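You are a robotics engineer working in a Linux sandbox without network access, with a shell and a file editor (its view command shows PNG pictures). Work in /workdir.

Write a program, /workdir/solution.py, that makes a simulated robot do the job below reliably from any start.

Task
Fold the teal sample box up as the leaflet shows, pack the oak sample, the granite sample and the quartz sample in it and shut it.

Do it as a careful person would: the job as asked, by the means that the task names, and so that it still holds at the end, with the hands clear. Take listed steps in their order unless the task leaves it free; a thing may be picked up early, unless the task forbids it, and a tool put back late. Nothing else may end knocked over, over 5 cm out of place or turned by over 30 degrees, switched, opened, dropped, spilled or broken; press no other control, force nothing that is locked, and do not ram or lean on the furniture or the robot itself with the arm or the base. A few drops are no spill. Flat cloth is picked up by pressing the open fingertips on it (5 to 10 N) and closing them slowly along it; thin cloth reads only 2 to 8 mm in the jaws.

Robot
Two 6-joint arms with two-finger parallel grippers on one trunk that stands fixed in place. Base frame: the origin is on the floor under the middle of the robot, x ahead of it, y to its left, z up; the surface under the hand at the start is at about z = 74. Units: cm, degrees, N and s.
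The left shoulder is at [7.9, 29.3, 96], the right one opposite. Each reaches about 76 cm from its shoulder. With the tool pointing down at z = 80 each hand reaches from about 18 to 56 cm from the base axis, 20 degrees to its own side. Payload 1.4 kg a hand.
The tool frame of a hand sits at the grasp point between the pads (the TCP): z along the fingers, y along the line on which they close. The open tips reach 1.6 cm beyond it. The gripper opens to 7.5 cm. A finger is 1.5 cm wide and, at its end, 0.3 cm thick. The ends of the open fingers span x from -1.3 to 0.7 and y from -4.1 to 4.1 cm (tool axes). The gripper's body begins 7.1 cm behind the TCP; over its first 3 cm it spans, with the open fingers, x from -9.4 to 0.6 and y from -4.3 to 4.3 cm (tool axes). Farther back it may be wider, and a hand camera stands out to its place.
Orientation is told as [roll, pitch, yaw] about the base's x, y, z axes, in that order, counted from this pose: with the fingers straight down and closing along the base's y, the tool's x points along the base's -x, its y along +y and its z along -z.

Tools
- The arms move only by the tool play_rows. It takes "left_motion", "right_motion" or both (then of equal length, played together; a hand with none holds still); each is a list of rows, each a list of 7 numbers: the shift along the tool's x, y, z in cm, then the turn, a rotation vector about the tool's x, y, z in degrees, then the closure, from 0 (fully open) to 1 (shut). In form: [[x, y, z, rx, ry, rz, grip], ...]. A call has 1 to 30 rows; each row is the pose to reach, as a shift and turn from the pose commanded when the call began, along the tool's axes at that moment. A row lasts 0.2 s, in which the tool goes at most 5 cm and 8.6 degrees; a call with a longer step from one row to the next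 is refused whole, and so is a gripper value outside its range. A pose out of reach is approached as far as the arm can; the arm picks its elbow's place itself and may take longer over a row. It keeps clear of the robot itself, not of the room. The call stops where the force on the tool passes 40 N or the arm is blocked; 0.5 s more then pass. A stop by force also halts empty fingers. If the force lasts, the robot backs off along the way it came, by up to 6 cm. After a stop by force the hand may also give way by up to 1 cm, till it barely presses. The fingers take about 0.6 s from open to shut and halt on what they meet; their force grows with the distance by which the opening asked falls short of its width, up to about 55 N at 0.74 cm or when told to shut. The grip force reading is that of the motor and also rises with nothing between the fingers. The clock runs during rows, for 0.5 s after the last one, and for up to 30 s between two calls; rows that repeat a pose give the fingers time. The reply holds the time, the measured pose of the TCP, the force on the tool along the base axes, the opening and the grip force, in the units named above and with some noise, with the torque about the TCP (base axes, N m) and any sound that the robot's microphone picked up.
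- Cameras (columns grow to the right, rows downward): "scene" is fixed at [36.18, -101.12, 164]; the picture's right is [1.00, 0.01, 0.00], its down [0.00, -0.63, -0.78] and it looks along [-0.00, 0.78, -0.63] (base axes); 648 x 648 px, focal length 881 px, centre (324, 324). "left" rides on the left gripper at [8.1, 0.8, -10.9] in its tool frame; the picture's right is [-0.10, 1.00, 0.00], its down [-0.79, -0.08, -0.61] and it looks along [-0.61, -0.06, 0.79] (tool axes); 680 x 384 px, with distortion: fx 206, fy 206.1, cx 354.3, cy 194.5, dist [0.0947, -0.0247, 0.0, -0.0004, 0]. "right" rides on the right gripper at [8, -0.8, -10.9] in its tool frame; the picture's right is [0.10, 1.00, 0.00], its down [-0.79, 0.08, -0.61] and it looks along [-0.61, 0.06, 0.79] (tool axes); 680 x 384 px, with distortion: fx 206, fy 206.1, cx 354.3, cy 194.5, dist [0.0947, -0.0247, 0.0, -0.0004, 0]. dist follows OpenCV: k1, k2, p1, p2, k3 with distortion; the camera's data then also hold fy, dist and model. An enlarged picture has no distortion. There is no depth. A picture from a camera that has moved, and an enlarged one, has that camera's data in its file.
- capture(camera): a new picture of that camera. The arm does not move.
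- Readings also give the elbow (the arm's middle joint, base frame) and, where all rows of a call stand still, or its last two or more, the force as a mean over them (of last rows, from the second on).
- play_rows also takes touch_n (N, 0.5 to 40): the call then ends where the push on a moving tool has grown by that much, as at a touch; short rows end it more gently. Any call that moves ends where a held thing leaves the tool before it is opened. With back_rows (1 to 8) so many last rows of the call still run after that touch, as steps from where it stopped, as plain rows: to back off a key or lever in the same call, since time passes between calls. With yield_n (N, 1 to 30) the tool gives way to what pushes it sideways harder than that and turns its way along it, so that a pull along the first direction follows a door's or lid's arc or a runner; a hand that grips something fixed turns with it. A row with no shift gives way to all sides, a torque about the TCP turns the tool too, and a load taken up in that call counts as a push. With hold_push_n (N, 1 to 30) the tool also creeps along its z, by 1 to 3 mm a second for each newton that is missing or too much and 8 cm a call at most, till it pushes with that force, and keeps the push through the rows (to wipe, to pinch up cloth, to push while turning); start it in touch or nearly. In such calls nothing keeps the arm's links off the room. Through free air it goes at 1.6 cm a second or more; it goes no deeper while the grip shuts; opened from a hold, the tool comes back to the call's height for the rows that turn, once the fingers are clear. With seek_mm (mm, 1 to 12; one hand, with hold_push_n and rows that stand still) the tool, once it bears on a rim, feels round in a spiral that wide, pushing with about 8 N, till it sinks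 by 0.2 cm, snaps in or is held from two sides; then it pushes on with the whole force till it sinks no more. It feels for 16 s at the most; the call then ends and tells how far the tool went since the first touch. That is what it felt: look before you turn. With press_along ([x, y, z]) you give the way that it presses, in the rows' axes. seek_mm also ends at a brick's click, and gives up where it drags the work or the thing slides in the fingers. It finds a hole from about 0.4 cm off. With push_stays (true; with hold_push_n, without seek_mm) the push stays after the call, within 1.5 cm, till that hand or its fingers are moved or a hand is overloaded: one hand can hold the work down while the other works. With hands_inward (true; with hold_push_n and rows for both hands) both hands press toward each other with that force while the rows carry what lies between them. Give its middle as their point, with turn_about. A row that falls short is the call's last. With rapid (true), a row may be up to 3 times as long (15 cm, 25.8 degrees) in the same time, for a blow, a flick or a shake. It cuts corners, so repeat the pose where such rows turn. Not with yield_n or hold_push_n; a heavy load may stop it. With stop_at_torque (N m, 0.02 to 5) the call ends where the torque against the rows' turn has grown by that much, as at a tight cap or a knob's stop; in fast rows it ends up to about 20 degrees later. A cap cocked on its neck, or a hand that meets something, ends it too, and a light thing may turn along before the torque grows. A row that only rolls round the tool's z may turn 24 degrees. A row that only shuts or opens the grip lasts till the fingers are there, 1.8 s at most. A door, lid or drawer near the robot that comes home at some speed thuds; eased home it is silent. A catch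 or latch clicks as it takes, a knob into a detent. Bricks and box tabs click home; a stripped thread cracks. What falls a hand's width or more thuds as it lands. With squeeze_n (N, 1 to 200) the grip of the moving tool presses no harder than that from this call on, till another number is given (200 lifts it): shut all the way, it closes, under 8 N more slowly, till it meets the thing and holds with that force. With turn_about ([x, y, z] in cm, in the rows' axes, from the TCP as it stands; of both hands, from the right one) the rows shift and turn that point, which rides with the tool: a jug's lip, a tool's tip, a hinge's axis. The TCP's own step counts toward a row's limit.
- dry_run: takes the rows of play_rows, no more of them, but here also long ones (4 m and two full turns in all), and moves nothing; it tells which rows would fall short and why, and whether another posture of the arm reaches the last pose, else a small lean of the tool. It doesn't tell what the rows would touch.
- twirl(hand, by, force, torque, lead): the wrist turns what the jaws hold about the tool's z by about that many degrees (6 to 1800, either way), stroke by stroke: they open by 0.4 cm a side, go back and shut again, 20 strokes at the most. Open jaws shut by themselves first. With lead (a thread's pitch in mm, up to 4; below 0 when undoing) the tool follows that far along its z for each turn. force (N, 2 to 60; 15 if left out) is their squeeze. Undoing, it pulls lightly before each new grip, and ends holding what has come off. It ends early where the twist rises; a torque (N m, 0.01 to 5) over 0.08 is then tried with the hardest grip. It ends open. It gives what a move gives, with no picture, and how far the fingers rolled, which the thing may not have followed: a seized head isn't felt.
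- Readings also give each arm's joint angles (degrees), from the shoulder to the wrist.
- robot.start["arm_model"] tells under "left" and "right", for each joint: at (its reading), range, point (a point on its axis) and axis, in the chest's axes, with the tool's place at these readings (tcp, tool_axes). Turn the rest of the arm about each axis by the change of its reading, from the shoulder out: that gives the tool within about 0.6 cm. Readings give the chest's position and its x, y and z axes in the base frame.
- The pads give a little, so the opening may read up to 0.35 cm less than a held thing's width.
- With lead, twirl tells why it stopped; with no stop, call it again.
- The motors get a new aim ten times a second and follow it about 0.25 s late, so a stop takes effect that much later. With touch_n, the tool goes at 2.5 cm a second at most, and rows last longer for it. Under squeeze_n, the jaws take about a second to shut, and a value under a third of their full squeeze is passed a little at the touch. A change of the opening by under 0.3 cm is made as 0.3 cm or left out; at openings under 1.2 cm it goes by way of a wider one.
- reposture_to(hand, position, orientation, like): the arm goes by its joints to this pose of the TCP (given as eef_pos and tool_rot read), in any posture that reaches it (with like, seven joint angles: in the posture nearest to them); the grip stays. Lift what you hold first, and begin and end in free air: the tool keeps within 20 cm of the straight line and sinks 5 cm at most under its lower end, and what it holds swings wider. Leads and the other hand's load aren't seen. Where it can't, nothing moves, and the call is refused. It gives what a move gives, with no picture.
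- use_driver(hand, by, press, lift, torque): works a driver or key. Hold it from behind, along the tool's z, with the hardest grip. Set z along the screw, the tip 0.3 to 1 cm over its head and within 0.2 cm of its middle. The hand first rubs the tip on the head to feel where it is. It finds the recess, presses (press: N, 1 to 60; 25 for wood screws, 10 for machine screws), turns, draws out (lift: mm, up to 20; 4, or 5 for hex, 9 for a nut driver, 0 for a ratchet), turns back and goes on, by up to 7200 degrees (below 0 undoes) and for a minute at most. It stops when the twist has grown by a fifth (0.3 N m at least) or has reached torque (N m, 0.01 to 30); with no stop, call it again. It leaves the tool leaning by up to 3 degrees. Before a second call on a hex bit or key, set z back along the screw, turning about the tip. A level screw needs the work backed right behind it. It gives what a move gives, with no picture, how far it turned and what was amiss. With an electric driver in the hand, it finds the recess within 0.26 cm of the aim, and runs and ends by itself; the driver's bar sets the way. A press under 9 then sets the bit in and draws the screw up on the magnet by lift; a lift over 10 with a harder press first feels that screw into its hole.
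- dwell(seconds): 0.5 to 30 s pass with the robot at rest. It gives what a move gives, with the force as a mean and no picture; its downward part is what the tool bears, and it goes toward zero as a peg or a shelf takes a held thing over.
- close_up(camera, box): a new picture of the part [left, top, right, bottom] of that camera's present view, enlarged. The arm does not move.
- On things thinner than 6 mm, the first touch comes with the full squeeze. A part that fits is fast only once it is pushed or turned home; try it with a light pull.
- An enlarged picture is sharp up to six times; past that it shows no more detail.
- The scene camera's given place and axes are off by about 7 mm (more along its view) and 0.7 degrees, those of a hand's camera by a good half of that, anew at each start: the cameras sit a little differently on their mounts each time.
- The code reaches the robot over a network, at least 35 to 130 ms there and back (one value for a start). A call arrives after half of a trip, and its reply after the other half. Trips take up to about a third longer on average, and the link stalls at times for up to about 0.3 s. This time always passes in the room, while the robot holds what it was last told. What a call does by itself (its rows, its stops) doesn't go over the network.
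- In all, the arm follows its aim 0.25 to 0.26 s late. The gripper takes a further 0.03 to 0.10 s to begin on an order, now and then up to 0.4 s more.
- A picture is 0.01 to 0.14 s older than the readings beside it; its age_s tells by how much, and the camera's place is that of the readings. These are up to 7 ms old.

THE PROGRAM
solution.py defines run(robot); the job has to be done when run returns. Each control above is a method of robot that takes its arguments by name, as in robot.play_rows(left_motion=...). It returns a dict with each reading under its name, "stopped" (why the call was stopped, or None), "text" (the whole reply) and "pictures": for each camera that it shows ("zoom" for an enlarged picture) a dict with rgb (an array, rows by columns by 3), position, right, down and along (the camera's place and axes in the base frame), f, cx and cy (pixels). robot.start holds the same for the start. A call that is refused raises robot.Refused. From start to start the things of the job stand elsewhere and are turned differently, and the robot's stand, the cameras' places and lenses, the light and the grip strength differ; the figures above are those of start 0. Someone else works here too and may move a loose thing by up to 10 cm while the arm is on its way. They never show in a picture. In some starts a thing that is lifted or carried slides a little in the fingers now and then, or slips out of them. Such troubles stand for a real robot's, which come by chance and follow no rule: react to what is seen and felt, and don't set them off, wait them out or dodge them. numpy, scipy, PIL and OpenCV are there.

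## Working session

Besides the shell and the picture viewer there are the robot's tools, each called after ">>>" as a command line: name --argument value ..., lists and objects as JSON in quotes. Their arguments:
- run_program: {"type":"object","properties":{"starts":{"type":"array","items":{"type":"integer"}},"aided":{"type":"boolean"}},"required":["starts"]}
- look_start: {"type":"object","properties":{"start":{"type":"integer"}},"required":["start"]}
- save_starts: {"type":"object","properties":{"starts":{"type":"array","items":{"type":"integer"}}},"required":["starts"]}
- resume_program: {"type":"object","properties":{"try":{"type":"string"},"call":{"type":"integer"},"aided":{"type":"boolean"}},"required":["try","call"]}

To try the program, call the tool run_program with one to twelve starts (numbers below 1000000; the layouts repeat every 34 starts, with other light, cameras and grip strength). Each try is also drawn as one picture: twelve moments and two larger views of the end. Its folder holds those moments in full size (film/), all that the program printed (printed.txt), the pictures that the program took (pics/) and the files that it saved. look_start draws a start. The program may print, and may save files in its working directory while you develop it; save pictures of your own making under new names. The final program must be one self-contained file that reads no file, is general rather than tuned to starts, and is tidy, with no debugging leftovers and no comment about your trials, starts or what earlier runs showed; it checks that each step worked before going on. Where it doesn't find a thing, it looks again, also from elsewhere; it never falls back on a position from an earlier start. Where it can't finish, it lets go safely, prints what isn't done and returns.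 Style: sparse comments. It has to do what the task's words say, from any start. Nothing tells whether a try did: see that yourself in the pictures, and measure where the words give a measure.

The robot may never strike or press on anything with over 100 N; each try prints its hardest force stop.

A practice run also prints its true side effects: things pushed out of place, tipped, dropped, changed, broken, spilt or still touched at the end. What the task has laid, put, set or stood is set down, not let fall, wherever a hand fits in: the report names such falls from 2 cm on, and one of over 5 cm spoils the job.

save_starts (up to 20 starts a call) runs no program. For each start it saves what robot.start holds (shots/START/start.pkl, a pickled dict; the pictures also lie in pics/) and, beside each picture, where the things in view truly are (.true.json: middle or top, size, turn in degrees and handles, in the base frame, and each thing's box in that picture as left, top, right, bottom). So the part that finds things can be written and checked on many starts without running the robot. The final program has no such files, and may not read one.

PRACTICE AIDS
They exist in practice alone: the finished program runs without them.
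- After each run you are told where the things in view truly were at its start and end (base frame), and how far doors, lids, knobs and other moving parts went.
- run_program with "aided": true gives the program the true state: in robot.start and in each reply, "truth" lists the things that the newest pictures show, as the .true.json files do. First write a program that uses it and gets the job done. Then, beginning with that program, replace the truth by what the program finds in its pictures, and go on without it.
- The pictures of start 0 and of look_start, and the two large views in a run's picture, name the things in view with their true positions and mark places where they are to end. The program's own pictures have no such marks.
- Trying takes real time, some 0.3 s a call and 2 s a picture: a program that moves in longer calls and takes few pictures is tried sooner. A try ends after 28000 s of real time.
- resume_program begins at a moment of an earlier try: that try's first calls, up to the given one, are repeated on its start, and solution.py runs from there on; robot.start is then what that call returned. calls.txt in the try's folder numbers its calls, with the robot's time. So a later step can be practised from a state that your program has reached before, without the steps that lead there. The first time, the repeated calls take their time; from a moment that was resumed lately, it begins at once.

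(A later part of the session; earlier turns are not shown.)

>>> run_program --starts '[119,120,133,132]' --aided true

```text
start 119: the program ran to its end; ended at 1852 s after 1177 calls; force stops 0; side effects: none; picture: runs/090_start119/film.png
truly, at the start (base frame, cm): teal sample box middle [30.0, -0.3, 74.1], turned 167.0 degrees; oak sample middle [33.1, 30.7, 75.0], turned -88.0 degrees; teal sample box inside top [30.0, -0.5, 74.3], turned 167.0 degrees; granite sample middle [33.9, -54.9, 75.0], turned 175.0 degrees; quartz sample middle [54.7, -50.4, 75.0], turned 96.0 degrees; teal sample box right side middle [18.2, 2.5, 74.1], turned to 0.0 degrees (shut 90.0, open 0.0); teal sample box back wall middle [27.5, -10.6, 74.1], turned to -0.0 degrees (shut 90.0, open 0.0); teal sample box front wall middle [32.5, 10.1, 74.1], turned to -0.0 degrees (shut 90.0, open 0.0); teal sample box lid flap middle [23.0, -29.8, 74.1], turned to 0.0 degrees (shut 90.0, open 0.0); teal sample box right back ear middle [15.8, -7.8, 74.1], turned to 0.0 degrees (shut 90.0, open 0.0); teal sample box wall top middle [33.1, 12.8, 74.1], turned to -0.0 degrees (shut 90.0, open 0.0); teal sample box right front ear middle [20.7, 13.0, 74.1], turned to -0.0 degrees (shut 90.0, open 0.0); teal sample box lid middle [25.2, -20.4, 74.1], turned to 0.0 degrees (shut 90.0, open 0.0); teal sample box left side middle [41.8, -3.1, 74.1], turned to 0.0 degrees (shut 90.0, open 0.0); teal sample box left lid wing middle [35.9, -23.3, 74.1], turned to 0.0 degrees (shut 90.0, open 0.0); teal sample box inner wall middle [33.8, 15.4, 74.1], turned to 0.0 degrees (shut 90.0, open 0.0)
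truly, at the end (base frame, cm): teal sample box middle [35.3, -3.3, 74.1], turned 161.0 degrees; oak sample middle [32.7, 47.3, 75.0], turned -90.0 degrees; teal sample box inside top [35.3, -3.4, 74.3], turned 161.0 degrees; granite sample middle [33.9, -54.9, 75.0], turned 175.0 degrees; quartz sample middle [54.7, -50.4, 75.0], turned 96.0 degrees; teal sample box lid flap middle [25.2, -31.9, 74.2], turned to 0.0 degrees (shut 90.0, open 0.0); teal sample box lid middle [28.4, -22.8, 74.2], turned to -0.0 degrees (shut 90.0, open 0.0); teal sample box left lid wing middle [38.8, -26.8, 74.2], turned to 0.5 degrees (shut 90.0, open 0.0); teal sample box left back ear middle [39.3, -12.8, 76.6], turned to 94.3 degrees (shut 90.0, open 0.0); teal sample box right lid wing middle [17.9, -19.4, 74.2], turned to 0.3 degrees (shut 90.0, open 0.0); teal sample box back wall middle [31.8, -13.3, 74.2], turned to 0.0 degrees (shut 90.0, open 0.0); teal sample box right back ear middle [21.4, -9.1, 76.6], turned to -33.8 degrees (shut 90.0, open 0.0); teal sample box right front ear middle [31.6, 6.4, 76.6], turned to 89.6 degrees (shut 90.0, open 0.0); teal sample box wall top middle [38.0, 4.1, 79.0], turned to 91.1 degrees (shut 90.0, open 0.0); teal sample box front wall middle [38.1, 4.5, 76.6], turned to 89.4 degrees (shut 90.0, open 0.0); teal sample box inner wall middle [37.8, 3.8, 76.6], turned to 88.1 degrees (shut 90.0, open 0.0)
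truly, parts that move: teal sample box right side turns from 90 (shut) to 0 (open) degrees: 0 at the start, 0 to 161.7 on the way, 90.2 at the end; teal sample box back wall turns from 90 (shut) to 0 (open) degrees: -0 at the start, -0.2 to 1.4 on the way, 0 at the end; teal sample box front wall turns from 90 (shut) to 0 (open) degrees: -0 at the start, -0.1 to 91.1 on the way, 89.4 at the end; teal sample box lid flap turns from 90 (shut) to 0 (open) degrees: 0 at the start, 0 to 0 on the way, 0 at the end; teal sample box right back ear turns from 90 (shut) to 0 (open) degrees: 0 at the start, -78.9 to 0.3 on the way, -33.8 at the end; teal sample box wall top turns from 90 (shut) to 0 (open) degrees: -0 at the start, -0 to 97.1 on the way, 91.1 at the end; teal sample box right front ear turns from 90 (shut) to 0 (open) degrees: -0 at the start, -78.9 to 172 on the way, 89.6 at the end; teal sample box lid turns from 90 (shut) to 0 (open) degrees: 0 at the start, 0 to 0.1 on the way, -0 at the end
<study@55> cr-ls=24 sw-ls=93 [a move was cut short] ca-o ca-o (34,3,166) [a move was cut short] cr-rs=0 [a move was cut short] cr-rs=-0 [a move was cut short] cr-rs=-0 (33,3,159) cr-rs=22 (33,9,162) (39,15,166) sw-rs=94 <sides@353> (34,-3,173) tu-lfe=95 [the way was blocked] tu-rfe=-42 [the way was blocked] tu-rfe=-42 [the way was blocked] tu-rfe=-43 [the way was blocked] tu-rfe=-43 [the way was blocked] tu-rfe=-43 [the way was blocked] tu-rfe=-43 [the way was blocked] tu-rfe=-43 [the way was blocked] tu-rfe=-43 (35,-0,173) tu-rfe=92 <ears@582> (36,-2,163) cr-iw=0 [a finger slid] cr-iw=23 ro- la- <wall@713> tu-lbe=96 [the way was blocked] tu-rbe=-33 [the way was blocked] tu-rbe=-33 [the way was blocked] tu-rbe=-33 [the way was blocked] tu-rbe=-33 [the way was blocked] tu-rbe=-33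 [the way was blocked] tu-rbe=-33 [the way was blocked] tu-rbe=-34 [the way was blocked] tu-rbe=-33 [the way was blocked] tu-rbe=-33 [the way was blocked] tu-rbe=-33 [the way was blocked] tu-rbe=-33 [the way was blocked] tu-rbe=-33 [the way was blocked] tu-rbe=-33 [the way was blocked] tu-rbe=-34 [the way was blocked] tu-rbe=-34 [the way was blocked] tu-rbe=-33 [the way was blocked] tu-rbe=-33 [the way was blocked] tu-rbe=-33 [the way was blocked] tu-rbe=-34 FAILED: turning the back ears in

start 120: the program ran to its end; ended at 1433 s after 950 calls; force stops 0; side effects: none; picture: runs/090_start120/film.png
truly, at the start (base frame, cm): teal sample box middle [46.4, 4.6, 74.1], turned -8.0 degrees; oak sample middle [68.5, 42.4, 75.0], turned -97.0 degrees; teal sample box inside top [46.4, 4.8, 74.3], turned -8.0 degrees; granite sample middle [42.6, -19.9, 75.0], turned 170.0 degrees; quartz sample middle [70.6, -18.6, 75.0], turned 112.0 degrees; teal sample box left back ear middle [36.0, 16.8, 74.1], turned to 0.0 degrees (shut 90.0, open 0.0); teal sample box left side middle [34.4, 6.4, 74.1], turned to 0.0 degrees (shut 90.0, open 0.0); teal sample box left front ear middle [32.9, -4.3, 74.1], turned to -0.0 degrees (shut 90.0, open 0.0); teal sample box inner wall middle [44.0, -11.4, 74.1], turned to -0.0 degrees (shut 90.0, open 0.0); teal sample box left lid wing middle [38.6, 27.0, 74.1], turned to 0.0 degrees (shut 90.0, open 0.0); teal sample box wall top middle [44.4, -8.7, 74.1], turned to -0.0 degrees (shut 90.0, open 0.0); teal sample box front wall middle [44.9, -5.9, 74.1], turned to -0.0 degrees (shut 90.0, open 0.0); teal sample box back wall middle [48.0, 15.1, 74.1], turned to -0.0 degrees (shut 90.0, open 0.0); teal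 sample box lid middle [49.5, 25.1, 74.1], turned to 0.0 degrees (shut 90.0, open 0.0); teal sample box right front ear middle [56.8, -7.8, 74.1], turned to -0.0 degrees (shut 90.0, open 0.0); teal sample box lid flap middle [50.9, 34.6, 74.1], turned to 0.0 degrees (shut 90.0, open 0.0)
truly, at the end (base frame, cm): teal sample box middle [35.0, -11.6, 74.1], turned -26.0 degrees; teal sample box inside top [35.1, -11.4, 74.3], turned -26.0 degrees; granite sample middle [30.1, -9.0, 75.3], turned 62.0 degrees; teal sample box wall top middle [31.5, -18.6, 79.0], turned to 92.0 degrees (shut 90.0, open 0.0); teal sample box right front ear middle [37.5, -21.6, 76.6], turned to 89.6 degrees (shut 90.0, open 0.0); teal sample box front wall middle [31.4, -18.9, 76.6], turned to 89.4 degrees (shut 90.0, open 0.0); teal sample box inner wall middle [31.7, -18.3, 76.6], turned to 87.1 degrees (shut 90.0, open 0.0); teal sample box lid flap middle [31.9, -17.9, 76.4], turned to 84.9 degrees (shut 90.0, open 0.0); teal sample box left front ear middle [25.5, -15.6, 76.6], turned to 89.6 degrees (shut 90.0, open 0.0); teal sample box lid middle [35.3, -11.0, 78.7], turned to 94.8 degrees (shut 90.0, open 0.0); teal sample box right side middle [43.7, -15.9, 76.6], turned to 89.7 degrees (shut 90.0, open 0.0); teal sample box right lid wing middle [43.3, -15.2, 76.8], turned to 95.1 degrees (shut 90.0, open 0.0); teal sample box left lid wing middle [27.0, -7.1, 76.8], turned to 89.3 degrees (shut 90.0, open 0.0); teal sample box left side middle [26.4, -7.3, 76.6], turned to 89.7 degrees (shut 90.0, open 0.0); teal sample box right back ear middle [44.7, -7.6, 76.6], turned to 89.6 degrees (shut 90.0, open 0.0); teal sample box back wall middle [38.7, -4.2, 76.6], turned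 to 87.6 degrees (shut 90.0, open 0.0)
truly, parts that move: teal sample box left back ear turns from 90 (shut) to 0 (open) degrees: 0 at the start, -50.8 to 172 on the way, 89.6 at the end; teal sample box left side turns from 90 (shut) to 0 (open) degrees: 0 at the start, 0 to 152.4 on the way, 89.7 at the end; teal sample box left front ear turns from 90 (shut) to 0 (open) degrees: -0 at the start, -43.5 to 172 on the way, 89.6 at the end; teal sample box inner wall turns from 90 (shut) to 0 (open) degrees: -0 at the start, -0.1 to 110.8 on the way, 87.1 at the end; teal sample box left lid wing turns from 90 (shut) to 0 (open) degrees: 0 at the start, 0 to 166.7 on the way, 89.3 at the end; teal sample box wall top turns from 90 (shut) to 0 (open) degrees: -0 at the start, -0.2 to 97.1 on the way, 92 at the end; teal sample box front wall turns from 90 (shut) to 0 (open) degrees: -0 at the start, -0.1 to 91 on the way, 89.4 at the end; teal sample box back wall turns from 90 (shut) to 0 (open) degrees: -0 at the start, -0.6 to 90.7 on the way, 87.6 at the end
<study@53> ca-g cr-iw=20 [the fingers missed the card] (46,7,-9) (39,2,21) cr-rs=26 sw-rs=94 (40,-0,36) cr-ls=27 sw-ls=89 <sides@270> (38,3,1) tu-rfe=94 (39,0,-15) (41,-0,-1) tu-lfe=92 <ears@374> ro- la- <wall@436> tu-lbe=96 (38,-0,2) tu-rbe=97 cr-rw=25 sw-rw=97 (35,-11,-25) cr-lw=27 sw-lw=92 cr-f=26 sw-f=71 <folded@685> dr-o ca-o ca-g dr-q dr-q ca-q <packed@890> li- sh-

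start 133: the program ran to its end; ended at 1555 s after 1059 calls; force stops 0; side effects: none; picture: runs/090_start133/film.png
truly, at the start (base frame, cm): teal sample box middle [36.3, 2.2, 74.1], turned -10.0 degrees; oak sample middle [37.4, 42.3, 75.0], turned 37.0 degrees; teal sample box inside top [36.3, 2.4, 74.3], turned -10.0 degrees; granite sample middle [28.0, -35.6, 75.0], turned 117.0 degrees; quartz sample middle [53.0, -28.5, 75.0], turned -123.0 degrees; teal sample box inner wall middle [33.6, -13.7, 74.1], turned to 0.0 degrees (shut 90.0, open 0.0); teal sample box wall top middle [34.1, -11.0, 74.1], turned to -0.0 degrees (shut 90.0, open 0.0); teal sample box back wall middle [38.0, 12.7, 74.1], turned to -0.0 degrees (shut 90.0, open 0.0); teal sample box left back ear middle [26.1, 14.6, 74.1], turned to 0.0 degrees (shut 90.0, open 0.0); teal sample box front wall middle [34.5, -8.3, 74.1], turned to -0.0 degrees (shut 90.0, open 0.0); teal sample box left side middle [24.3, 4.2, 74.1], turned to 0.0 degrees (shut 90.0, open 0.0); teal sample box right front ear middle [46.4, -10.4, 74.1], turned to -0.0 degrees (shut 90.0, open 0.0); teal sample box lid middle [39.7, 22.7, 74.1], turned to 0.0 degrees (shut 90.0, open 0.0); teal sample box left lid wing middle [28.8, 24.8, 74.1], turned to 0.0 degrees (shut 90.0, open 0.0); teal sample box left front ear middle [22.6, -6.4, 74.1], turned to -0.0 degrees (shut 90.0, open 0.0); teal sample box right back ear middle [50.0, 10.6, 74.1], turned to 0.0 degrees (shut 90.0, open 0.0)
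truly, at the end (base frame, cm): teal sample box middle [31.5, -9.9, 74.1], turned -2.0 degrees; oak sample middle [37.3, 42.5, 75.0], turned 39.0 degrees; teal sample box inside top [31.6, -9.8, 74.3], turned -2.0 degrees; granite sample middle [28.0, -35.6, 75.0], turned 117.0 degrees; quartz sample middle [53.0, -28.5, 75.0], turned -123.0 degrees; teal sample box wall top middle [31.2, -17.8, 79.0], turned to 92.1 degrees (shut 90.0, open 0.0); teal sample box front wall middle [31.2, -18.1, 76.6], turned to 89.4 degrees (shut 90.0, open 0.0); teal sample box inner wall middle [31.2, -17.4, 76.6], turned to 87.1 degrees (shut 90.0, open 0.0); teal sample box lid flap middle [32.8, 20.4, 74.2], turned to 0.1 degrees (shut 90.0, open 0.0); teal sample box right front ear middle [37.9, -18.0, 76.5], turned to 89.6 degrees (shut 90.0, open 0.0); teal sample box left front ear middle [24.5, -17.5, 76.6], turned to 89.6 degrees (shut 90.0, open 0.0); teal sample box left lid wing middle [23.3, 11.5, 76.0], turned to 93.2 degrees (shut 90.0, open 0.0); teal sample box lid middle [32.4, 10.8, 74.1], turned to -0.0 degrees (shut 90.0, open 0.0); teal sample box right side middle [41.1, -10.3, 76.6], turned to 91.5 degrees (shut 90.0, open 0.0); teal sample box left side middle [21.9, -9.5, 76.6], turned to 89.4 degrees (shut 90.0, open 0.0); teal sample box right lid wing middle [43.5, 10.6, 74.2], turned to 0.2 degrees (shut 90.0, open 0.0)
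truly, parts that move: teal sample box inner wall turns from 90 (shut) to 0 (open) degrees: 0 at the start, 0 to 110.4 on the way, 87.1 at the end; teal sample box wall top turns from 90 (shut) to 0 (open) degrees: -0 at the start, -0 to 97.3 on the way, 92.1 at the end; teal sample box back wall turns from 90 (shut) to 0 (open) degrees: -0 at the start, -0.9 to 1.2 on the way, -0 at the end; teal sample box left back ear turns from 90 (shut) to 0 (open) degrees: 0 at the start, -78.9 to 172 on the way, 94.6 at the end; teal sample box front wall turns from 90 (shut) to 0 (open) degrees: -0 at the start, -0.2 to 90.7 on the way, 89.4 at the end; teal sample box left side turns from 90 (shut) to 0 (open) degrees: 0 at the start, -0.1 to 161.1 on the way, 89.4 at the end; teal sample box right front ear turns from 90 (shut) to 0 (open) degrees: -0 at the start, -77.6 to 172 on the way, 89.6 at the end; teal sample box lid turns from 90 (shut) to 0 (open) degrees: 0 at the start, -0.2 to 0.2 on the way, -0 at the end
<study@54> cr-rs=-0 cr-rs=20 sw-rs=95 [the box is not where it was] cr-ls=0 [a move was cut short] cr-ls=0 [the box is not where it was] cr-ls=0 [a move was cut short] cr-ls=0 [the box is not where it was] cr-ls=0 [a finger slid] cr-ls=0 [the box is not where it was] cr-ls=0 [a finger slid] cr-ls=0 [the box is not where it was] cr-ls=0 cr-ls=9 cr-ls=32 (41,-1,17) sw-ls=94 <sides@382> tu-lfe=94 [the oak sample is not where it was] ca-o [the box is not where it was] ca-o [the oak sample is not where it was] ca-o (39,3,-3) tu-rfe=94 <ears@526> cr-iw=23 ro- la- <wall@617> tu-lbe=95 tu-rbe=85 cr-lw=27 sw-lw=94 (34,-8,-10) [the box is not where it was] cr-rw=-0 cr-rw=-0 [the box is not where it was] cr-rw=-0 cr-rw=-0 [the box is not where it was] cr-rw=-0 cr-rw=-0 [the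 box is not where it was] cr-rw=-0 cr-rw=-0 [the box is not where it was] cr-rw=-0 cr-rw=-0 [the box is not where it was] cr-rw=-0 cr-rw=-0 [the box is not where it was] cr-rw=-0 cr-rw=-0 [the box is not where it was] cr-rw=-0 cr-rw=-0 [the box is not where it was] cr-rw=-0 FAILED: raising the wings

start 132: the program ran to its end; ended at 1050 s after 678 calls; force stops 0; side effects: sample box back is still touched; sample box lid is still touched; picture: runs/090_start132/film.png
truly, at the start (base frame, cm): teal sample box middle [50.4, 7.5, 74.1], turned 14.0 degrees; oak sample middle [38.5, 47.4, 75.0], turned -53.0 degrees; teal sample box inside top [50.4, 7.7, 74.3], turned 14.0 degrees; granite sample middle [36.9, -26.4, 75.0], turned -96.0 degrees; quartz sample middle [66.6, -29.9, 75.0], turned -113.0 degrees; teal sample box left back ear middle [36.1, 14.8, 74.1], turned to 0.0 degrees (shut 90.0, open 0.0); teal sample box left lid wing middle [34.6, 25.3, 74.1], turned to 0.0 degrees (shut 90.0, open 0.0); teal sample box left side middle [38.7, 4.6, 74.1], turned to 0.0 degrees (shut 90.0, open 0.0); teal sample box back wall middle [47.8, 17.8, 74.1], turned to -0.0 degrees (shut 90.0, open 0.0); teal sample box lid middle [45.4, 27.6, 74.1], turned to 0.0 degrees (shut 90.0, open 0.0); teal sample box left front ear middle [41.3, -5.8, 74.1], turned to -0.0 degrees (shut 90.0, open 0.0); teal sample box lid flap middle [43.0, 37.0, 74.1], turned to 0.0 degrees (shut 90.0, open 0.0); teal sample box right lid wing middle [56.1, 30.6, 74.1], turned to 0.0 degrees (shut 90.0, open 0.0); teal sample box right back ear middle [59.6, 20.7, 74.1], turned to 0.0 degrees (shut 90.0, open 0.0); teal sample box front wall middle [53.0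, -2.8, 74.1], turned to -0.0 degrees (shut 90.0, open 0.0); teal sample box wall top middle [53.7, -5.5, 74.1], turned to -0.0 degrees (shut 90.0, open 0.0)
truly, at the end (base frame, cm): teal sample box middle [39.0, 3.9, 74.2], turned 9.0 degrees; oak sample middle [38.5, 47.4, 75.0], turned -53.0 degrees; teal sample box inside top [39.0, 4.0, 74.3], turned 9.0 degrees; granite sample middle [36.2, -47.9, 75.0], turned 91.0 degrees; quartz sample middle [66.6, -29.9, 75.0], turned -113.0 degrees; teal sample box back wall middle [37.3, 14.3, 74.1], turned to -0.0 degrees (shut 90.0, open 0.0); teal sample box left back ear middle [26.2, 11.8, 76.6], turned to -39.1 degrees (shut 90.0, open 0.0); teal sample box lid middle [35.6, 24.3, 74.1], turned to 0.0 degrees (shut 90.0, open 0.0); teal sample box left lid wing middle [24.6, 22.8, 74.1], turned to 0.0 degrees (shut 90.0, open 0.0); teal sample box left side middle [29.5, 2.3, 76.6], turned to 91.5 degrees (shut 90.0, open 0.0); teal sample box right back ear middle [44.6, 12.5, 76.6], turned to 94.5 degrees (shut 90.0, open 0.0); teal sample box right lid wing middle [46.5, 26.4, 74.2], turned to 0.1 degrees (shut 90.0, open 0.0); teal sample box lid flap middle [34.0, 33.8, 74.1], turned to 0.0 degrees (shut 90.0, open 0.0); teal sample box right side middle [48.5, 5.4, 76.6], turned to 89.5 degrees (shut 90.0, open 0.0); teal sample box left front ear middle [33.7, -5.0, 76.5], turned to 89.6 degrees (shut 90.0, open 0.0); teal sample box inner wall middle [40.2, -3.5, 76.6], turned to 86.6 degrees (shut 90.0, open 0.0)
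truly, parts that move: teal sample box left back ear turns from 90 (shut) to 0 (open) degrees: 0 at the start, -78.9 to 0 on the way, -39.1 at the end; teal sample box left lid wing turns from 90 (shut) to 0 (open) degrees: 0 at the start, 0 to 0 on the way, 0 at the end; teal sample box left side turns from 90 (shut) to 0 (open) degrees: 0 at the start, 0 to 161 on the way, 91.5 at the end; teal sample box back wall turns from 90 (shut) to 0 (open) degrees: -0 at the start, -0.4 to 0.7 on the way, -0 at the end; teal sample box lid turns from 90 (shut) to 0 (open) degrees: 0 at the start, -0.1 to 0.2 on the way, 0 at the end; teal sample box left front ear turns from 90 (shut) to 0 (open) degrees: -0 at the start, -78.9 to 172 on the way, 89.6 at the end; teal sample box lid flap turns from 90 (shut) to 0 (open) degrees: 0 at the start, 0 to 0 on the way, 0 at the end; teal sample box right lid wing turns from 90 (shut) to 0 (open) degrees: 0 at the start, 0 to 0.1 on the way, 0.1 at the end
<study@54> cr-ls=27 sw-ls=95 [a finger slid] cr-rs=-0 cr-rs=-0 [a finger slid] cr-rs=-0 cr-rs=-0 cr-rs=0 cr-rs=6 cr-rs=7 cr-rs=8 cr-rs=15 sw-rs=92 <sides@354> ca-g (38,0,-7) (38,2,-1) tu-rfe=94 (39,0,-15) tu-lfe=93 <ears@484> [a move was cut short] cr-iw=0 [a move was cut short] cr-iw=0 [a move was cut short] cr-iw=0 (39,2,9) cr-iw=23 ro- la- <wall@652> FAILED: the arms cannot be drawn back
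```

```bash
cd /workdir; cat moves.py
```

```text
from survey import *

# ---- Folding. Each move is a generator: it plans for a given box, yields its margin, and acts when resumed.

SPOTS = {'side': (-6, -3, 0, 3, 6), 'wall': (-2, 0, 2), 'wing': (-2, 0, 2), 'flap': (-5, 0, 5)}
SPRING = {'side': .37, 'ear': .18, 'wing': .38, 'flap': .3}
HOLDING, SWEEPING, STIRRING = leaning([0, 15, 30, 42], 30), leaning([0, 8, 16, 24]), leaning([0, 12, 22], 15)
STRADDLING = (leaning([0], 15)[:, None] @ turn(Y, np.arange(-30, 31, 10))).reshape(-1, 3, 3)
SIDES, FRONT_EARS, BACK_EARS, WINGS = ([f'left {part}', f'right {part}'] for part in ('side', 'front ear', 'back ear', 'wing'))
ROLLED = [dict(zip(('front wall', 'wall top', 'inner wall'), angles)) for angles in
          [*grid((0, 15, 30, 42, 52, 60), (0, 35), range(20, 130, 15)), (52, 50, 58), (90, 79, 101), (90, 90, 90)]]
# Rolling the front wall: the pushing fingertip's place and force (outward, upward), the opening and the lean
RISING = [[12, -.1, 0, 0, 0, 35], [9.2, 0, -1, 0, 0, 35], [8.5, 2.6, -1, 1.2, 0, 35], [6.4, 5, -2.5, 1, 0, 35],
          [4.2, 6.4, -3, 0, 0, 35], [4.2, 6.4, -3, -.5, 6, 35], [1.7, 7.1, -3.3, -1.5, 6, 35], [-.9, 6.9, -3.5, -3, 5, 35],
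          [-1.8, 6.1, -4, -8, 4, 35]]
RISEN = [[-.9, 6.6, 0, 0, 7.5, 35], [-4.2, 6.2, -2, 0, 7.5, 35], [-5.6, 6.5, -8, 0, 7.5, 35], [-2.6, 5.6, -7, 0, 3.8, 40]]
ROLLING = [[-2.2, 5, -3, -9.5, 3.8, 35], [-2.2, 3.8, -2, -10.5, 3.3, 25], [-2.1, 2.7, 0, -8, 2.8, 12], [-2.2, 1.2, 0, -4, 2.7, 0],
           [-.32, 1.2, 0, 0, 0, 0]]


def kind(name):
    return name.split()[-1]


def hanging_on(name):
    return [other for other in HINGES if name in lineage(other)]


def across_jaws(out, pitches):
    """Upright tool rotations whose jaws close along `out`, either way round."""
    return np.concatenate([turn(out, pitches) @ turn(Z, bearing(out) + yaw) @ DOWN for yaw in (-90, 90)])


def crease_moment(name, angle, start):
    """N cm: the card is springy at first and then gives."""
    return SPRING[kind(name)] * np.maximum(np.minimum(angle - start, 16 + .365 * (angle - 16)), 0)


def arc(out, up, angle):
    """The directions along a panel and off its outer face."""
    return np.outer(cosd(angle), out) + np.outer(sind(angle), up), np.outer(sind(angle), out) - np.outer(cosd(angle), up)


def any_angle(name, low=-47, high=126):
    return [{name: angle} for angle in range(low, high, 4)]


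class Folder(Surveyor):
    def with_holder(self, box, strokes, spots, costs, force, slabs, rotations=HOLDING, grip=1):
        """The best stroke and a place where the other hand can hold the card down meanwhile, with their margin."""
        found = -np.inf, -1, None, None
        for stroke in sorted((s for s in strokes if s.margin > -.5), key=lambda s: -s.score):
            arm, middle = stroke.arm, stroke.points[len(stroke.points) // 2]
            for cost, spot in sorted(zip(costs(stroke), spots), key=lambda c: c[0]):
                if stroke.score + 2 - cost < found[0] + .3 or spot[0] < self.edge + 2 or (spot - middle)[1] * arm.side > 5:
                    continue
                holder = Stroke(arm.other, rotations, [spot], -Z * force, TIP, grip, (tilt_of(rotations) / 30) ** 2 + cost, slabs, stroke.swept)
                if stroke.score + holder.score > found[0] and route(arm, arm.parked, stroke.q[0], self.slabs(box), 1, np.r_[holder.swept], 5)[0] > .2:
                    found = stroke.score + holder.score, min(stroke.margin, holder.margin), stroke, holder
        return found[1:]

    def land(self, arm, q, grip=1, near=.25, sink=.5, check=False, **options):
        """Brings a hand down on the card or the table without skidding."""
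        above = arm.raised(q, 1.5)
        self.go(arm, above, grip, **{'squeeze_n': 200, **options})
        if check:
            self.confirm(arm)
        self.settle(arm, above, 2 * near)
        close = arm.raised(q, .5)
        self.must({arm: [arm.q + close - above]}, speed=1)
        self.settle(arm, close, near)
        self.must({arm: [arm.q + arm.raised(q, -sink) - close]}, speed=1)

    def hold(self, holder):
        self.land(holder.arm, holder.q[0], holder.grip, .5, check=True)
        self.press(holder)

    def press(self, holder):
        arm = holder.arm
        if not any(self.play({arm: holder.q + share * (holder.command - holder.q)}, speed=1.5) for share in (1, .8, .65)):
            raise Trouble('the box cannot be held')
        self.tell(arm, 'hold', holder.points[0])  #dev

    def release(self, arm, height=3, grip=None):
        """Takes the load off a hand, opens it if asked, and lifts it."""
        self.play({arm: [arm.now]}, rest=0)
        if grip is not None:
            self.jaws(arm, grip)
        goal = arm.tip()[2] + height
        for _ in range(3):
            self.play({arm: [arm.raised(arm.q, goal - arm.tip()[2])]}, speed=2, rest=0)
            if not arm.unsure or norm(arm.tip() - arm.tip(q=arm.q)) < 1.5:
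                return
            arm.order = arm.reading

    def crease(self, box, name, top=58, squeeze=22):
        """Starts a fold: one finger holds the card down behind the crease while the other lifts the cut edge."""
        middle, axis, out, _ = box.crease(name)
        length, fold, pitches, force = PANELS[name][3], np.linspace(0, top, 6), np.arange(-25, 26, 5.), -27 * Z - 7 * out

        def rolling(R, width):
            """Tool rotations and the inner fingertip's place on the tool, as the jaws roll over it."""
            span = np.c_[width - length + length * cosd(fold), length * sind(fold)]
            span, R = np.r_[[7.5 * heading(-2.3)[:2]], span], R[..., None, :, :]
            tips = TIP - X * np.clip(8 * R[..., 2, :1], -.6, .6) + Y * (np.sign(R[..., 1] @ -out) * (norm(span) / 2 + .1))[..., None]
            return turn(axis, bearing(span)) @ R, tips

        def on_table(spot):
            return min(spot[0], spot[0] + 7.7 * out[0]) - self.edge - 1

        def cost(arm, spot):
            reach = (spot - arm.shoulder) * [1, 1, 0]
            stretched = max(reach @ out - 15, 0) * max(norm(reach) - 41, 0) / 200
            return np.tile(np.abs(pitches), 2) / 25 + norm(spot - middle) / 12 + 3 * max(1 - on_table(spot), 0) + stretched
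        spots = [middle + axis * s - out * (6.95 - length) + Z * CARD / 2 for s in SPOTS[kind(name)]]
        spots = [spot for spot in spots if on_table(spot) > -.3]
        if not spots:
            yield -1
        (R, fingers), slabs = rolling(across_jaws(out, pitches), 6.8), self.slabs(box, spared=hanging_on(name))
        stroke = best(Stroke(arm, R, [spot] * 7, force, fingers, .05, cost(arm, spot), slabs) for arm in self.arms for spot in spots)
        yield min(stroke.margin, on_table(stroke.points[0]))
        self.stirred = [any_angle(name, 0, 60)]
        arm, spot, finger = stroke.arm, stroke.points[0], fingers[stroke.choice, 0]
        self.land(arm, stroke.q[0], 0, .15, check=True, squeeze_n=squeeze)
        self.tell(arm, 'landed', arm.tip(finger) - spot)  #dev
        lever = self.lever.setdefault(name, 1.6 - .7 * out @ heading(arm.q[0]))
        self.must({arm: [arm.loaded(stroke.q[0], spot + out * lever, force * Z)]}, speed=1)
        self.bear(arm, arm.tip(finger) + out * lever, force)
        self.tell(arm, 'bear', arm.tip(finger) - spot, arm.tip(finger * [1, -1, 1]) - spot - out * 7.7, 'cop', (100*arm.torque+np.cross(Z*1.6,arm.force)) @ axis / max(arm.force[2], 1))  #dev
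        self.jaws(arm, 1, 8, squeeze_n=squeeze)
        self.tell(arm, 'clamp', self.reply[arm.name + '_grasp_force'])  #dev
        if arm.width < length + .6:
            self.lever[name] += -.8 if arm.width > length - 1 else .8
            raise Trouble('a finger slid')
        R, fingers = rolling(arm.forward(arm.now)[1], arm.width)
        spot = arm.tip(fingers[1])
        self.play({arm: arm.loaded(arm.reach(spot, R, fingers), spot, force)[2:]}, rest=1)
        self.tell(arm, 'rolled')  #dev
        self.lever[name] += .5 * (out @ heading(arm.q[0]) < .3)
        self.release(arm, 4, 0)

    def sweep(self, box, name, top, dwell=1):
        """Bends a started fold far over with one finger, so that it springs back to about upright."""
        middle, axis, out, up = box.crease(name)
        length, start = PANELS[name][3], box.angle[name]
        angle = np.array([start, *[a for a in range(30, 165, 15) if start + 5 < a < top - 5], top])
        (along, face), overlap = arc(out, up, angle), np.interp(angle, [45, 90, 120, 150], [.9, 1.4, 1.4, 1])
        radius = length - overlap
        tips = np.where((angle < 90)[:, None], along * length - np.outer(overlap, up) + out * .5, along * radius[:, None] + face * .45)
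        tips[:, 2] = np.maximum(tips[:, 2] * (angle != start if start < 55 else 1), -.1)
        slope = np.interp(angle, [60, 90, 170], [10, -5, -88])
        moment = crease_moment(name, angle, start) * np.interp(angle, [135, 150, 160], [1, 1.8, 4.4] if kind(name) == 'side' else [1, 1.2, 1.5])
        forces = (moment / np.where(angle < 90, length, radius) / sind(angle + slope))[:, None] * arc(-out, up, slope)[0]
        tips, forces, angle = np.r_[tips[:1] + out * 1.3, tips], np.r_[[0 * Z], forces], np.r_[start, angle]
        lean = -np.degrees(np.arcsin(SWEEPING[:, :, 2] @ out))
        usable = (SWEEPING[:, :, 0] @ out < .25) & (lean > -3)
        R, cost, slabs = SWEEPING[usable], np.abs(lean[usable] - 14) / 20, self.slabs(box.folded({name: angle}), hanging_on(name))
        strokes = [Stroke(arm, R, middle + axis * s + tips, forces, cost=cost + tilt_of(R) / 50 + abs(s) / 10, slabs=slabs)
                   for arm in self.arms for s in SPOTS[kind(name)]]
        parent = PANELS[name][0]
        spots = box.point(parent, *grid((-6, -2, 2, 6), (-4, 0, 4) if parent == 'floor' else (15, 18, 21, 24, 26.5)).T, CARD / 2)
        spots = spots[(spots - middle) @ out < -length - 3]
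        margin, stroke, holder = self.with_holder(box, strokes, spots, lambda stroke: ((spots - stroke.points[0]) @ axis / 8) ** 2, 19,
                                                  self.slabs(box) + box.folded({name: top}).slabs())
        yield margin
        self.stirred, self.likely = [any_angle(name, 0)] + [any_angle(ear) for ear in hanging_on(name)[1:]], [{name: .57 * top}]
        arm = stroke.arm
        self.hold(holder)
        self.land(arm, stroke.q[0], near=.35, sink=.2)
        self.tell(arm, 'down', stroke.points[0])  #dev
        self.push_over(stroke, name, angle)
        self.tell(arm, 'swept', stroke.points[-1], -forces[-1])  #dev
        self.take(self.robot.dwell(seconds=dwell))
        back = [arm.raised(q, .5) for q in stroke.q[angle >= 100][::-1]]
        self.play({arm: back + [arm.raised(back[-1], 4)]}, speed=2, rest=0)
        self.release(holder.arm)

    def push_over(self, stroke, name, angle):
        """Follows the panel in stages: a finger that ran ahead would slip off its edge, one that trailed would slide down to the crease."""
        middle, _, out, up = self.box.crease(name)
        arm, (along, face), extra, first = stroke.arm, arc(out, up, angle), np.zeros(2), 1
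        fading = np.interp(angle, [135, 160], [1, .3])[:, None]

        def command():
            return stroke.command + fading * (arm.reach(stroke.points - extra[0] * face - extra[1] * along, stroke.R) - stroke.q)
        for i in np.flatnonzero(angle >= 90):
            for _ in range(4):
                self.must({arm: command()[min(first, i):i + 1]}, speed=1.5, rest=0)
                behind, radius, first = (arm.tip() - middle) @ face[i] - .45, (arm.tip() - middle) @ along[i], i + 1
                error = np.array([behind, radius - (stroke.points[i] - middle) @ along[i]])
                self.tell(arm, 'gate', angle[i], error)  #dev
                if radius < 1:
                    raise Trouble('the finger slid down to the crease')
                if (error < [.3, .6]).all() or angle[i] > 135:
                    break
                extra += np.clip(error + [.3, 0], 0, 1.2)

    def tuck_ear(self, box, name, top, dwell=1):
        """One hand pushes the ear well past the corner. The other holds the box; a side that is still loose, upright, so that the ear clears the floor."""
        side = PANELS[name][0]
        upright = box.folded({side: 89})
        middle, axis, out, up = upright.crease(name)
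        start, radius = box.angle[name], 4.
        angle = np.r_[start, np.linspace(start, top, 8)]
        along, face = arc(out, up, angle)
        tips = middle + along * radius + face * np.r_[1.35, [.15] * 8][:, None]
        tips[:, 2] = TABLE + 2.2
        forces = -face * (crease_moment(name, angle, start) * np.interp(angle, [130, 160], [1, 1.7]) / radius)[:, None]
        R = np.concatenate([STIRRING[:, None] @ turn(Z, -np.sign(axis[2]) * share * (angle - start)) for share in (0, .25, .5)])
        proud = bulge(R, -face, 2.6)
        R, proud = R[proud.max(-1) < 2], proud[proud.max(-1) < 2]
        strokes = [Stroke(arm, R, tips + face * proud[..., None], forces, cost=tilt_of(R[:, 0]) / 40 + proud.mean(-1),
                          slabs=self.slabs(upright, spared=[name])) for arm in self.arms]
        foot, hinge, outward, _ = box.crease(side)
        if name in FRONT_EARS:
            spots, rotations = foot + np.outer([0, 3, 6], -out) + 2.4 * Z, turn(hinge, -1) @ across_jaws(outward, np.arange(-45, 46, 7.5))
            hold = spots, lambda stroke: [0, 0, 0], 14, self.slabs(box, spared=[side]), rotations, .5
        else:
            spots = box.point('floor', *grid((-4, 0, 4), (-1, 3, 7, 12, 17)).T, CARD / 2)
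            hold = spots, lambda stroke: norm(spots - middle) / 12, 20, self.slabs(box) + box.folded({name: 90}).slabs(), STRADDLING, 0
        margin, stroke, holder = self.with_holder(box, strokes, *hold)
        yield margin
        self.stirred, self.likely = [any_angle(name)], [{name: 92}, {name: 102}]
        arm, helper, held = stroke.arm, holder.arm, holder.q[0]
        if name in FRONT_EARS:
            self.take_hold(helper, helper.raised(held, 3.6), held, .5)
            self.press(holder)
        else:
            self.hold(holder)
        self.go(arm, stroke.q[0], 1, squeeze_n=200)
        self.settle(arm, stroke.q[0], .4)
        self.must({arm: stroke.command[1:]}, speed=1.5, rest=0)
        self.tell(arm, 'swept', stroke.points[-1], -forces[-1]); self.tell(helper, 'hold'); self.peek(name, 7)  #dev
        self.take(self.robot.dwell(seconds=dwell))
        back = stroke.q[angle > 65][::-1]
        self.play({arm: [*back, arm.raised(back[-1], 5)]}, speed=2, rest=0)
        if name in FRONT_EARS:
            tipped = turn(hinge, 4)
            self.play({helper: [helper.reach(foot + tipped @ (helper.tip() - foot), tipped @ holder.R[0])]})
        self.release(helper, 4, holder.grip)

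    def take_hold(self, arm, above, q, grip, squeeze=25):
        """Comes down over a raised panel and takes it between the fingers."""
        self.go(arm, above, grip, squeeze_n=squeeze)
        self.settle(arm, above)
        self.confirm(arm)
        self.must({arm: [arm.q + q - above]}, speed=1.5)
        self.settle(arm, q, .7)
        self.jaws(arm, 1, 6)
        self.tell(arm, 'grip', arm.tip(q=q))  #dev
        if arm.width < .1:
            raise Trouble('the fingers missed the card')

    def slide(self, box, name, goal=None, angle=None):
        """Takes a raised panel between the fingers, which sets it to their angle, and slides the box to a new pose."""
        lift, goal = (0, box.pose) if goal is None else (.7, goal)
        angle = angle or max(box.angle[name], 50)
        half = np.clip(PANELS[name][3] * sind(abs(angle - box.angle[name])) + .7, 1.9, 3.75)
        radius, grip = max(2.2, ((half + .3) * cosd(angle) + .2) / sind(angle)), 1 - half / 3.75
        pitches, poses = np.arange(-30, 31, 10.), np.linspace(box.pose, goal, 5)[[0, 0, 1, 2, 3, 4, 4]]
        middle, axis, out, up = box.moved([0, 0, 0]).crease(name)
        R = turn(Z, poses[:, 2]) @ (turn(axis, angle - 90) @ across_jaws(out, pitches))[:, None]
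        tips = middle + np.outer(radius + np.r_[3.3, [0] * 5, 3.3], arc(out, up, angle)[0]) + np.outer([0, 0, 1, 1, 1, .3, 0], Z * lift)
        slabs = self.slabs(box, spared=PANELS)
        near = [(placed(centre[None], poses)[:, 0], turn(Z, poses[:, 2]) @ axes, size, which)
                for centre, axes, size, which in box.moved([0, 0, 0]).slabs(spared=[name])]
        stroke = best(Stroke(arm, R, placed((tips + axis * s)[:, None], poses)[:, 0], grip=grip, slabs=slabs + near,
                             cost=np.tile(np.abs(pitches), 2) / 30 + abs(s) / 15) for arm in self.arms for s in SPOTS[kind(name)])
        yield stroke.margin
        self.stirred = [any_angle(name, 0)]
        arm, q = stroke.arm, stroke.q
        self.take_hold(arm, *q[:2], grip)
        self.box = box.moved(goal)
        self.must({arm: q[2:6]}, speed=2, spin=4)
        self.settle(arm, q[5], .4)
        self.jaws(arm, grip)
        self.play({arm: [q[6]]}, speed=2, rest=0)

    def roll(self, box):
        """Raises the front wall by its far edge, rolls the inner wall over the ears, and pinches the two together."""
        middle, axis, out, up = box.crease('front wall')
        way = np.array((RISING if box.angle['front wall'] < 30 else RISEN) + ROLLING)
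        slabs, strokes = self.slabs(box, spared=hanging_on('front wall') + FRONT_EARS), []
        for arm, s, pitch in product(self.arms, (0, -3.5, 3.5), np.arange(-30, 31, 15.)):
            R = turn(axis, -way[:, 5]) @ across_jaws(out, [pitch])[:, None]
            pusher = TIP + Y * (np.sign(R[..., 1] @ -out) * way[:, 4] / 2)[..., None]
            strokes.append(Stroke(arm, R, middle + axis * s + way[:, :2] @ [out, up], way[:, 2:4] @ [out, up], pusher, .3,
                                  abs(pitch) / 30 + abs(s) / 12, slabs))
        spots = box.point('floor', *grid((-4, 0, 4), (1, 4, 7, 11)).T, CARD / 2)
        margin, stroke, holder = self.with_holder(box, strokes, spots, lambda stroke: norm(spots - middle) / 20, 16, self.slabs(box))
        yield margin
        self.stirred, self.likely, self.pressed = [ROLLED], ROLLED[-3:], False
        arm, grips = stroke.arm, 1 - way[:, 4] / 7.5
        self.hold(holder)
        self.land(arm, stroke.q[0], grips[0], .35, .2)
        self.must({arm: stroke.command[1:-1]}, grips[1:-1], speed=1, spin=3)
        self.tell(arm, 'rolled', arm.tip() - arm.tip(q=stroke.q[-2])); self.peek()  #dev
        if arm.tip()[2] > TABLE + 3.6:
            raise Trouble('the fingers did not get down beside the front wall')
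        self.pinch(arm, *stroke.q[-2:], grips[-2])
        self.seat(arm)
        self.release(arm, 7, .3)
        self.release(holder.arm)

    def pinch(self, arm, wide, shut, grip):
        """Lets the creases set, then shuts the jaws low on the wall, where they can force the tabs along the floor."""
        for lower in (0, .3, .5):
            self.settle(arm, arm.raised(wide, -lower), .4)
            self.take(self.robot.dwell(seconds=8))
            self.tell(arm, 'low', arm.tip() - arm.tip(q=wide)); self.peek()  #dev
            self.must({arm: [arm.now + shut - wide]}, 1, speed=1, rest=7)
            self.tell(arm, 'pinch'); self.peek()  #dev
            if .7 < arm.width < 1.15:
                return
            self.play({arm: [arm.q + wide - shut]}, grip, speed=1)
        raise Trouble('the inner wall did not come down')

    def seat(self, arm):
        """With the pinch eased, the inner finger strokes the inner wall down, so that its tabs enter the slots."""
        for attempt in range(5):
            if attempt > 1:
                self.jaws(arm, .8)
            self.jaws(arm, 1, 6, squeeze_n=8 if attempt else 15)
            self.tell(arm, 'eased', self.reply[arm.name + '_grasp_force'])  #dev
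            if self.reply[arm.name + '_grasp_force'] < 12.5:
                break
        self.must({arm: [arm.loaded(arm.now, arm.tip(), -24 * Z)]}, speed=.5, rest=4)
        self.tell(arm, 'seated', self.reply.get('heard')); self.peek()  #dev

    def latch(self, box):
        """Presses the doubled front wall home, with the fingertips' length across it."""
        middle, axis, out, _ = box.crease('front wall')
        roll, pitch, yaw = grid(range(-24, 25, 12), (-12, 0, 12), (-25, 0, 25, 155, 180, 205)).T
        R = turn(out, roll) @ turn(axis, pitch) @ turn(Z, bearing(out) + yaw) @ DOWN
        slabs = self.slabs(box.folded(ROLLED[-1]), hanging_on('front wall') + SIDES, FRONT_EARS)
        stroke = best(Stroke(arm, R, [middle + axis * s - out * .5 + 5.3 * Z], -26 * Z, cost=(roll / 30) ** 2 + (pitch / 15) ** 2 + abs(s) / 10, slabs=slabs)
                      for arm in self.arms for s in (0, -4, 4))
        yield stroke.margin
        self.stirred, self.likely = [ROLLED], ROLLED[-3:]
        arm, q, spot = stroke.arm, stroke.q[0], stroke.points[0]
        self.land(arm, arm.raised(q, .3), near=.12, check=True)
        self.tell(arm, 'landed', spot)  #dev
        for force in (14, 22, 29):
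            self.must({arm: [arm.loaded(q, spot, -Z * force)]}, speed=1)
            self.tell(arm, 'latch', spot, self.reply.get('heard')); self.peek()  #dev
            if arm.tip()[2] < spot[2] - 2:
                raise Trouble('the finger missed the top of the wall')
        self.pressed = True
        self.release(arm)
```

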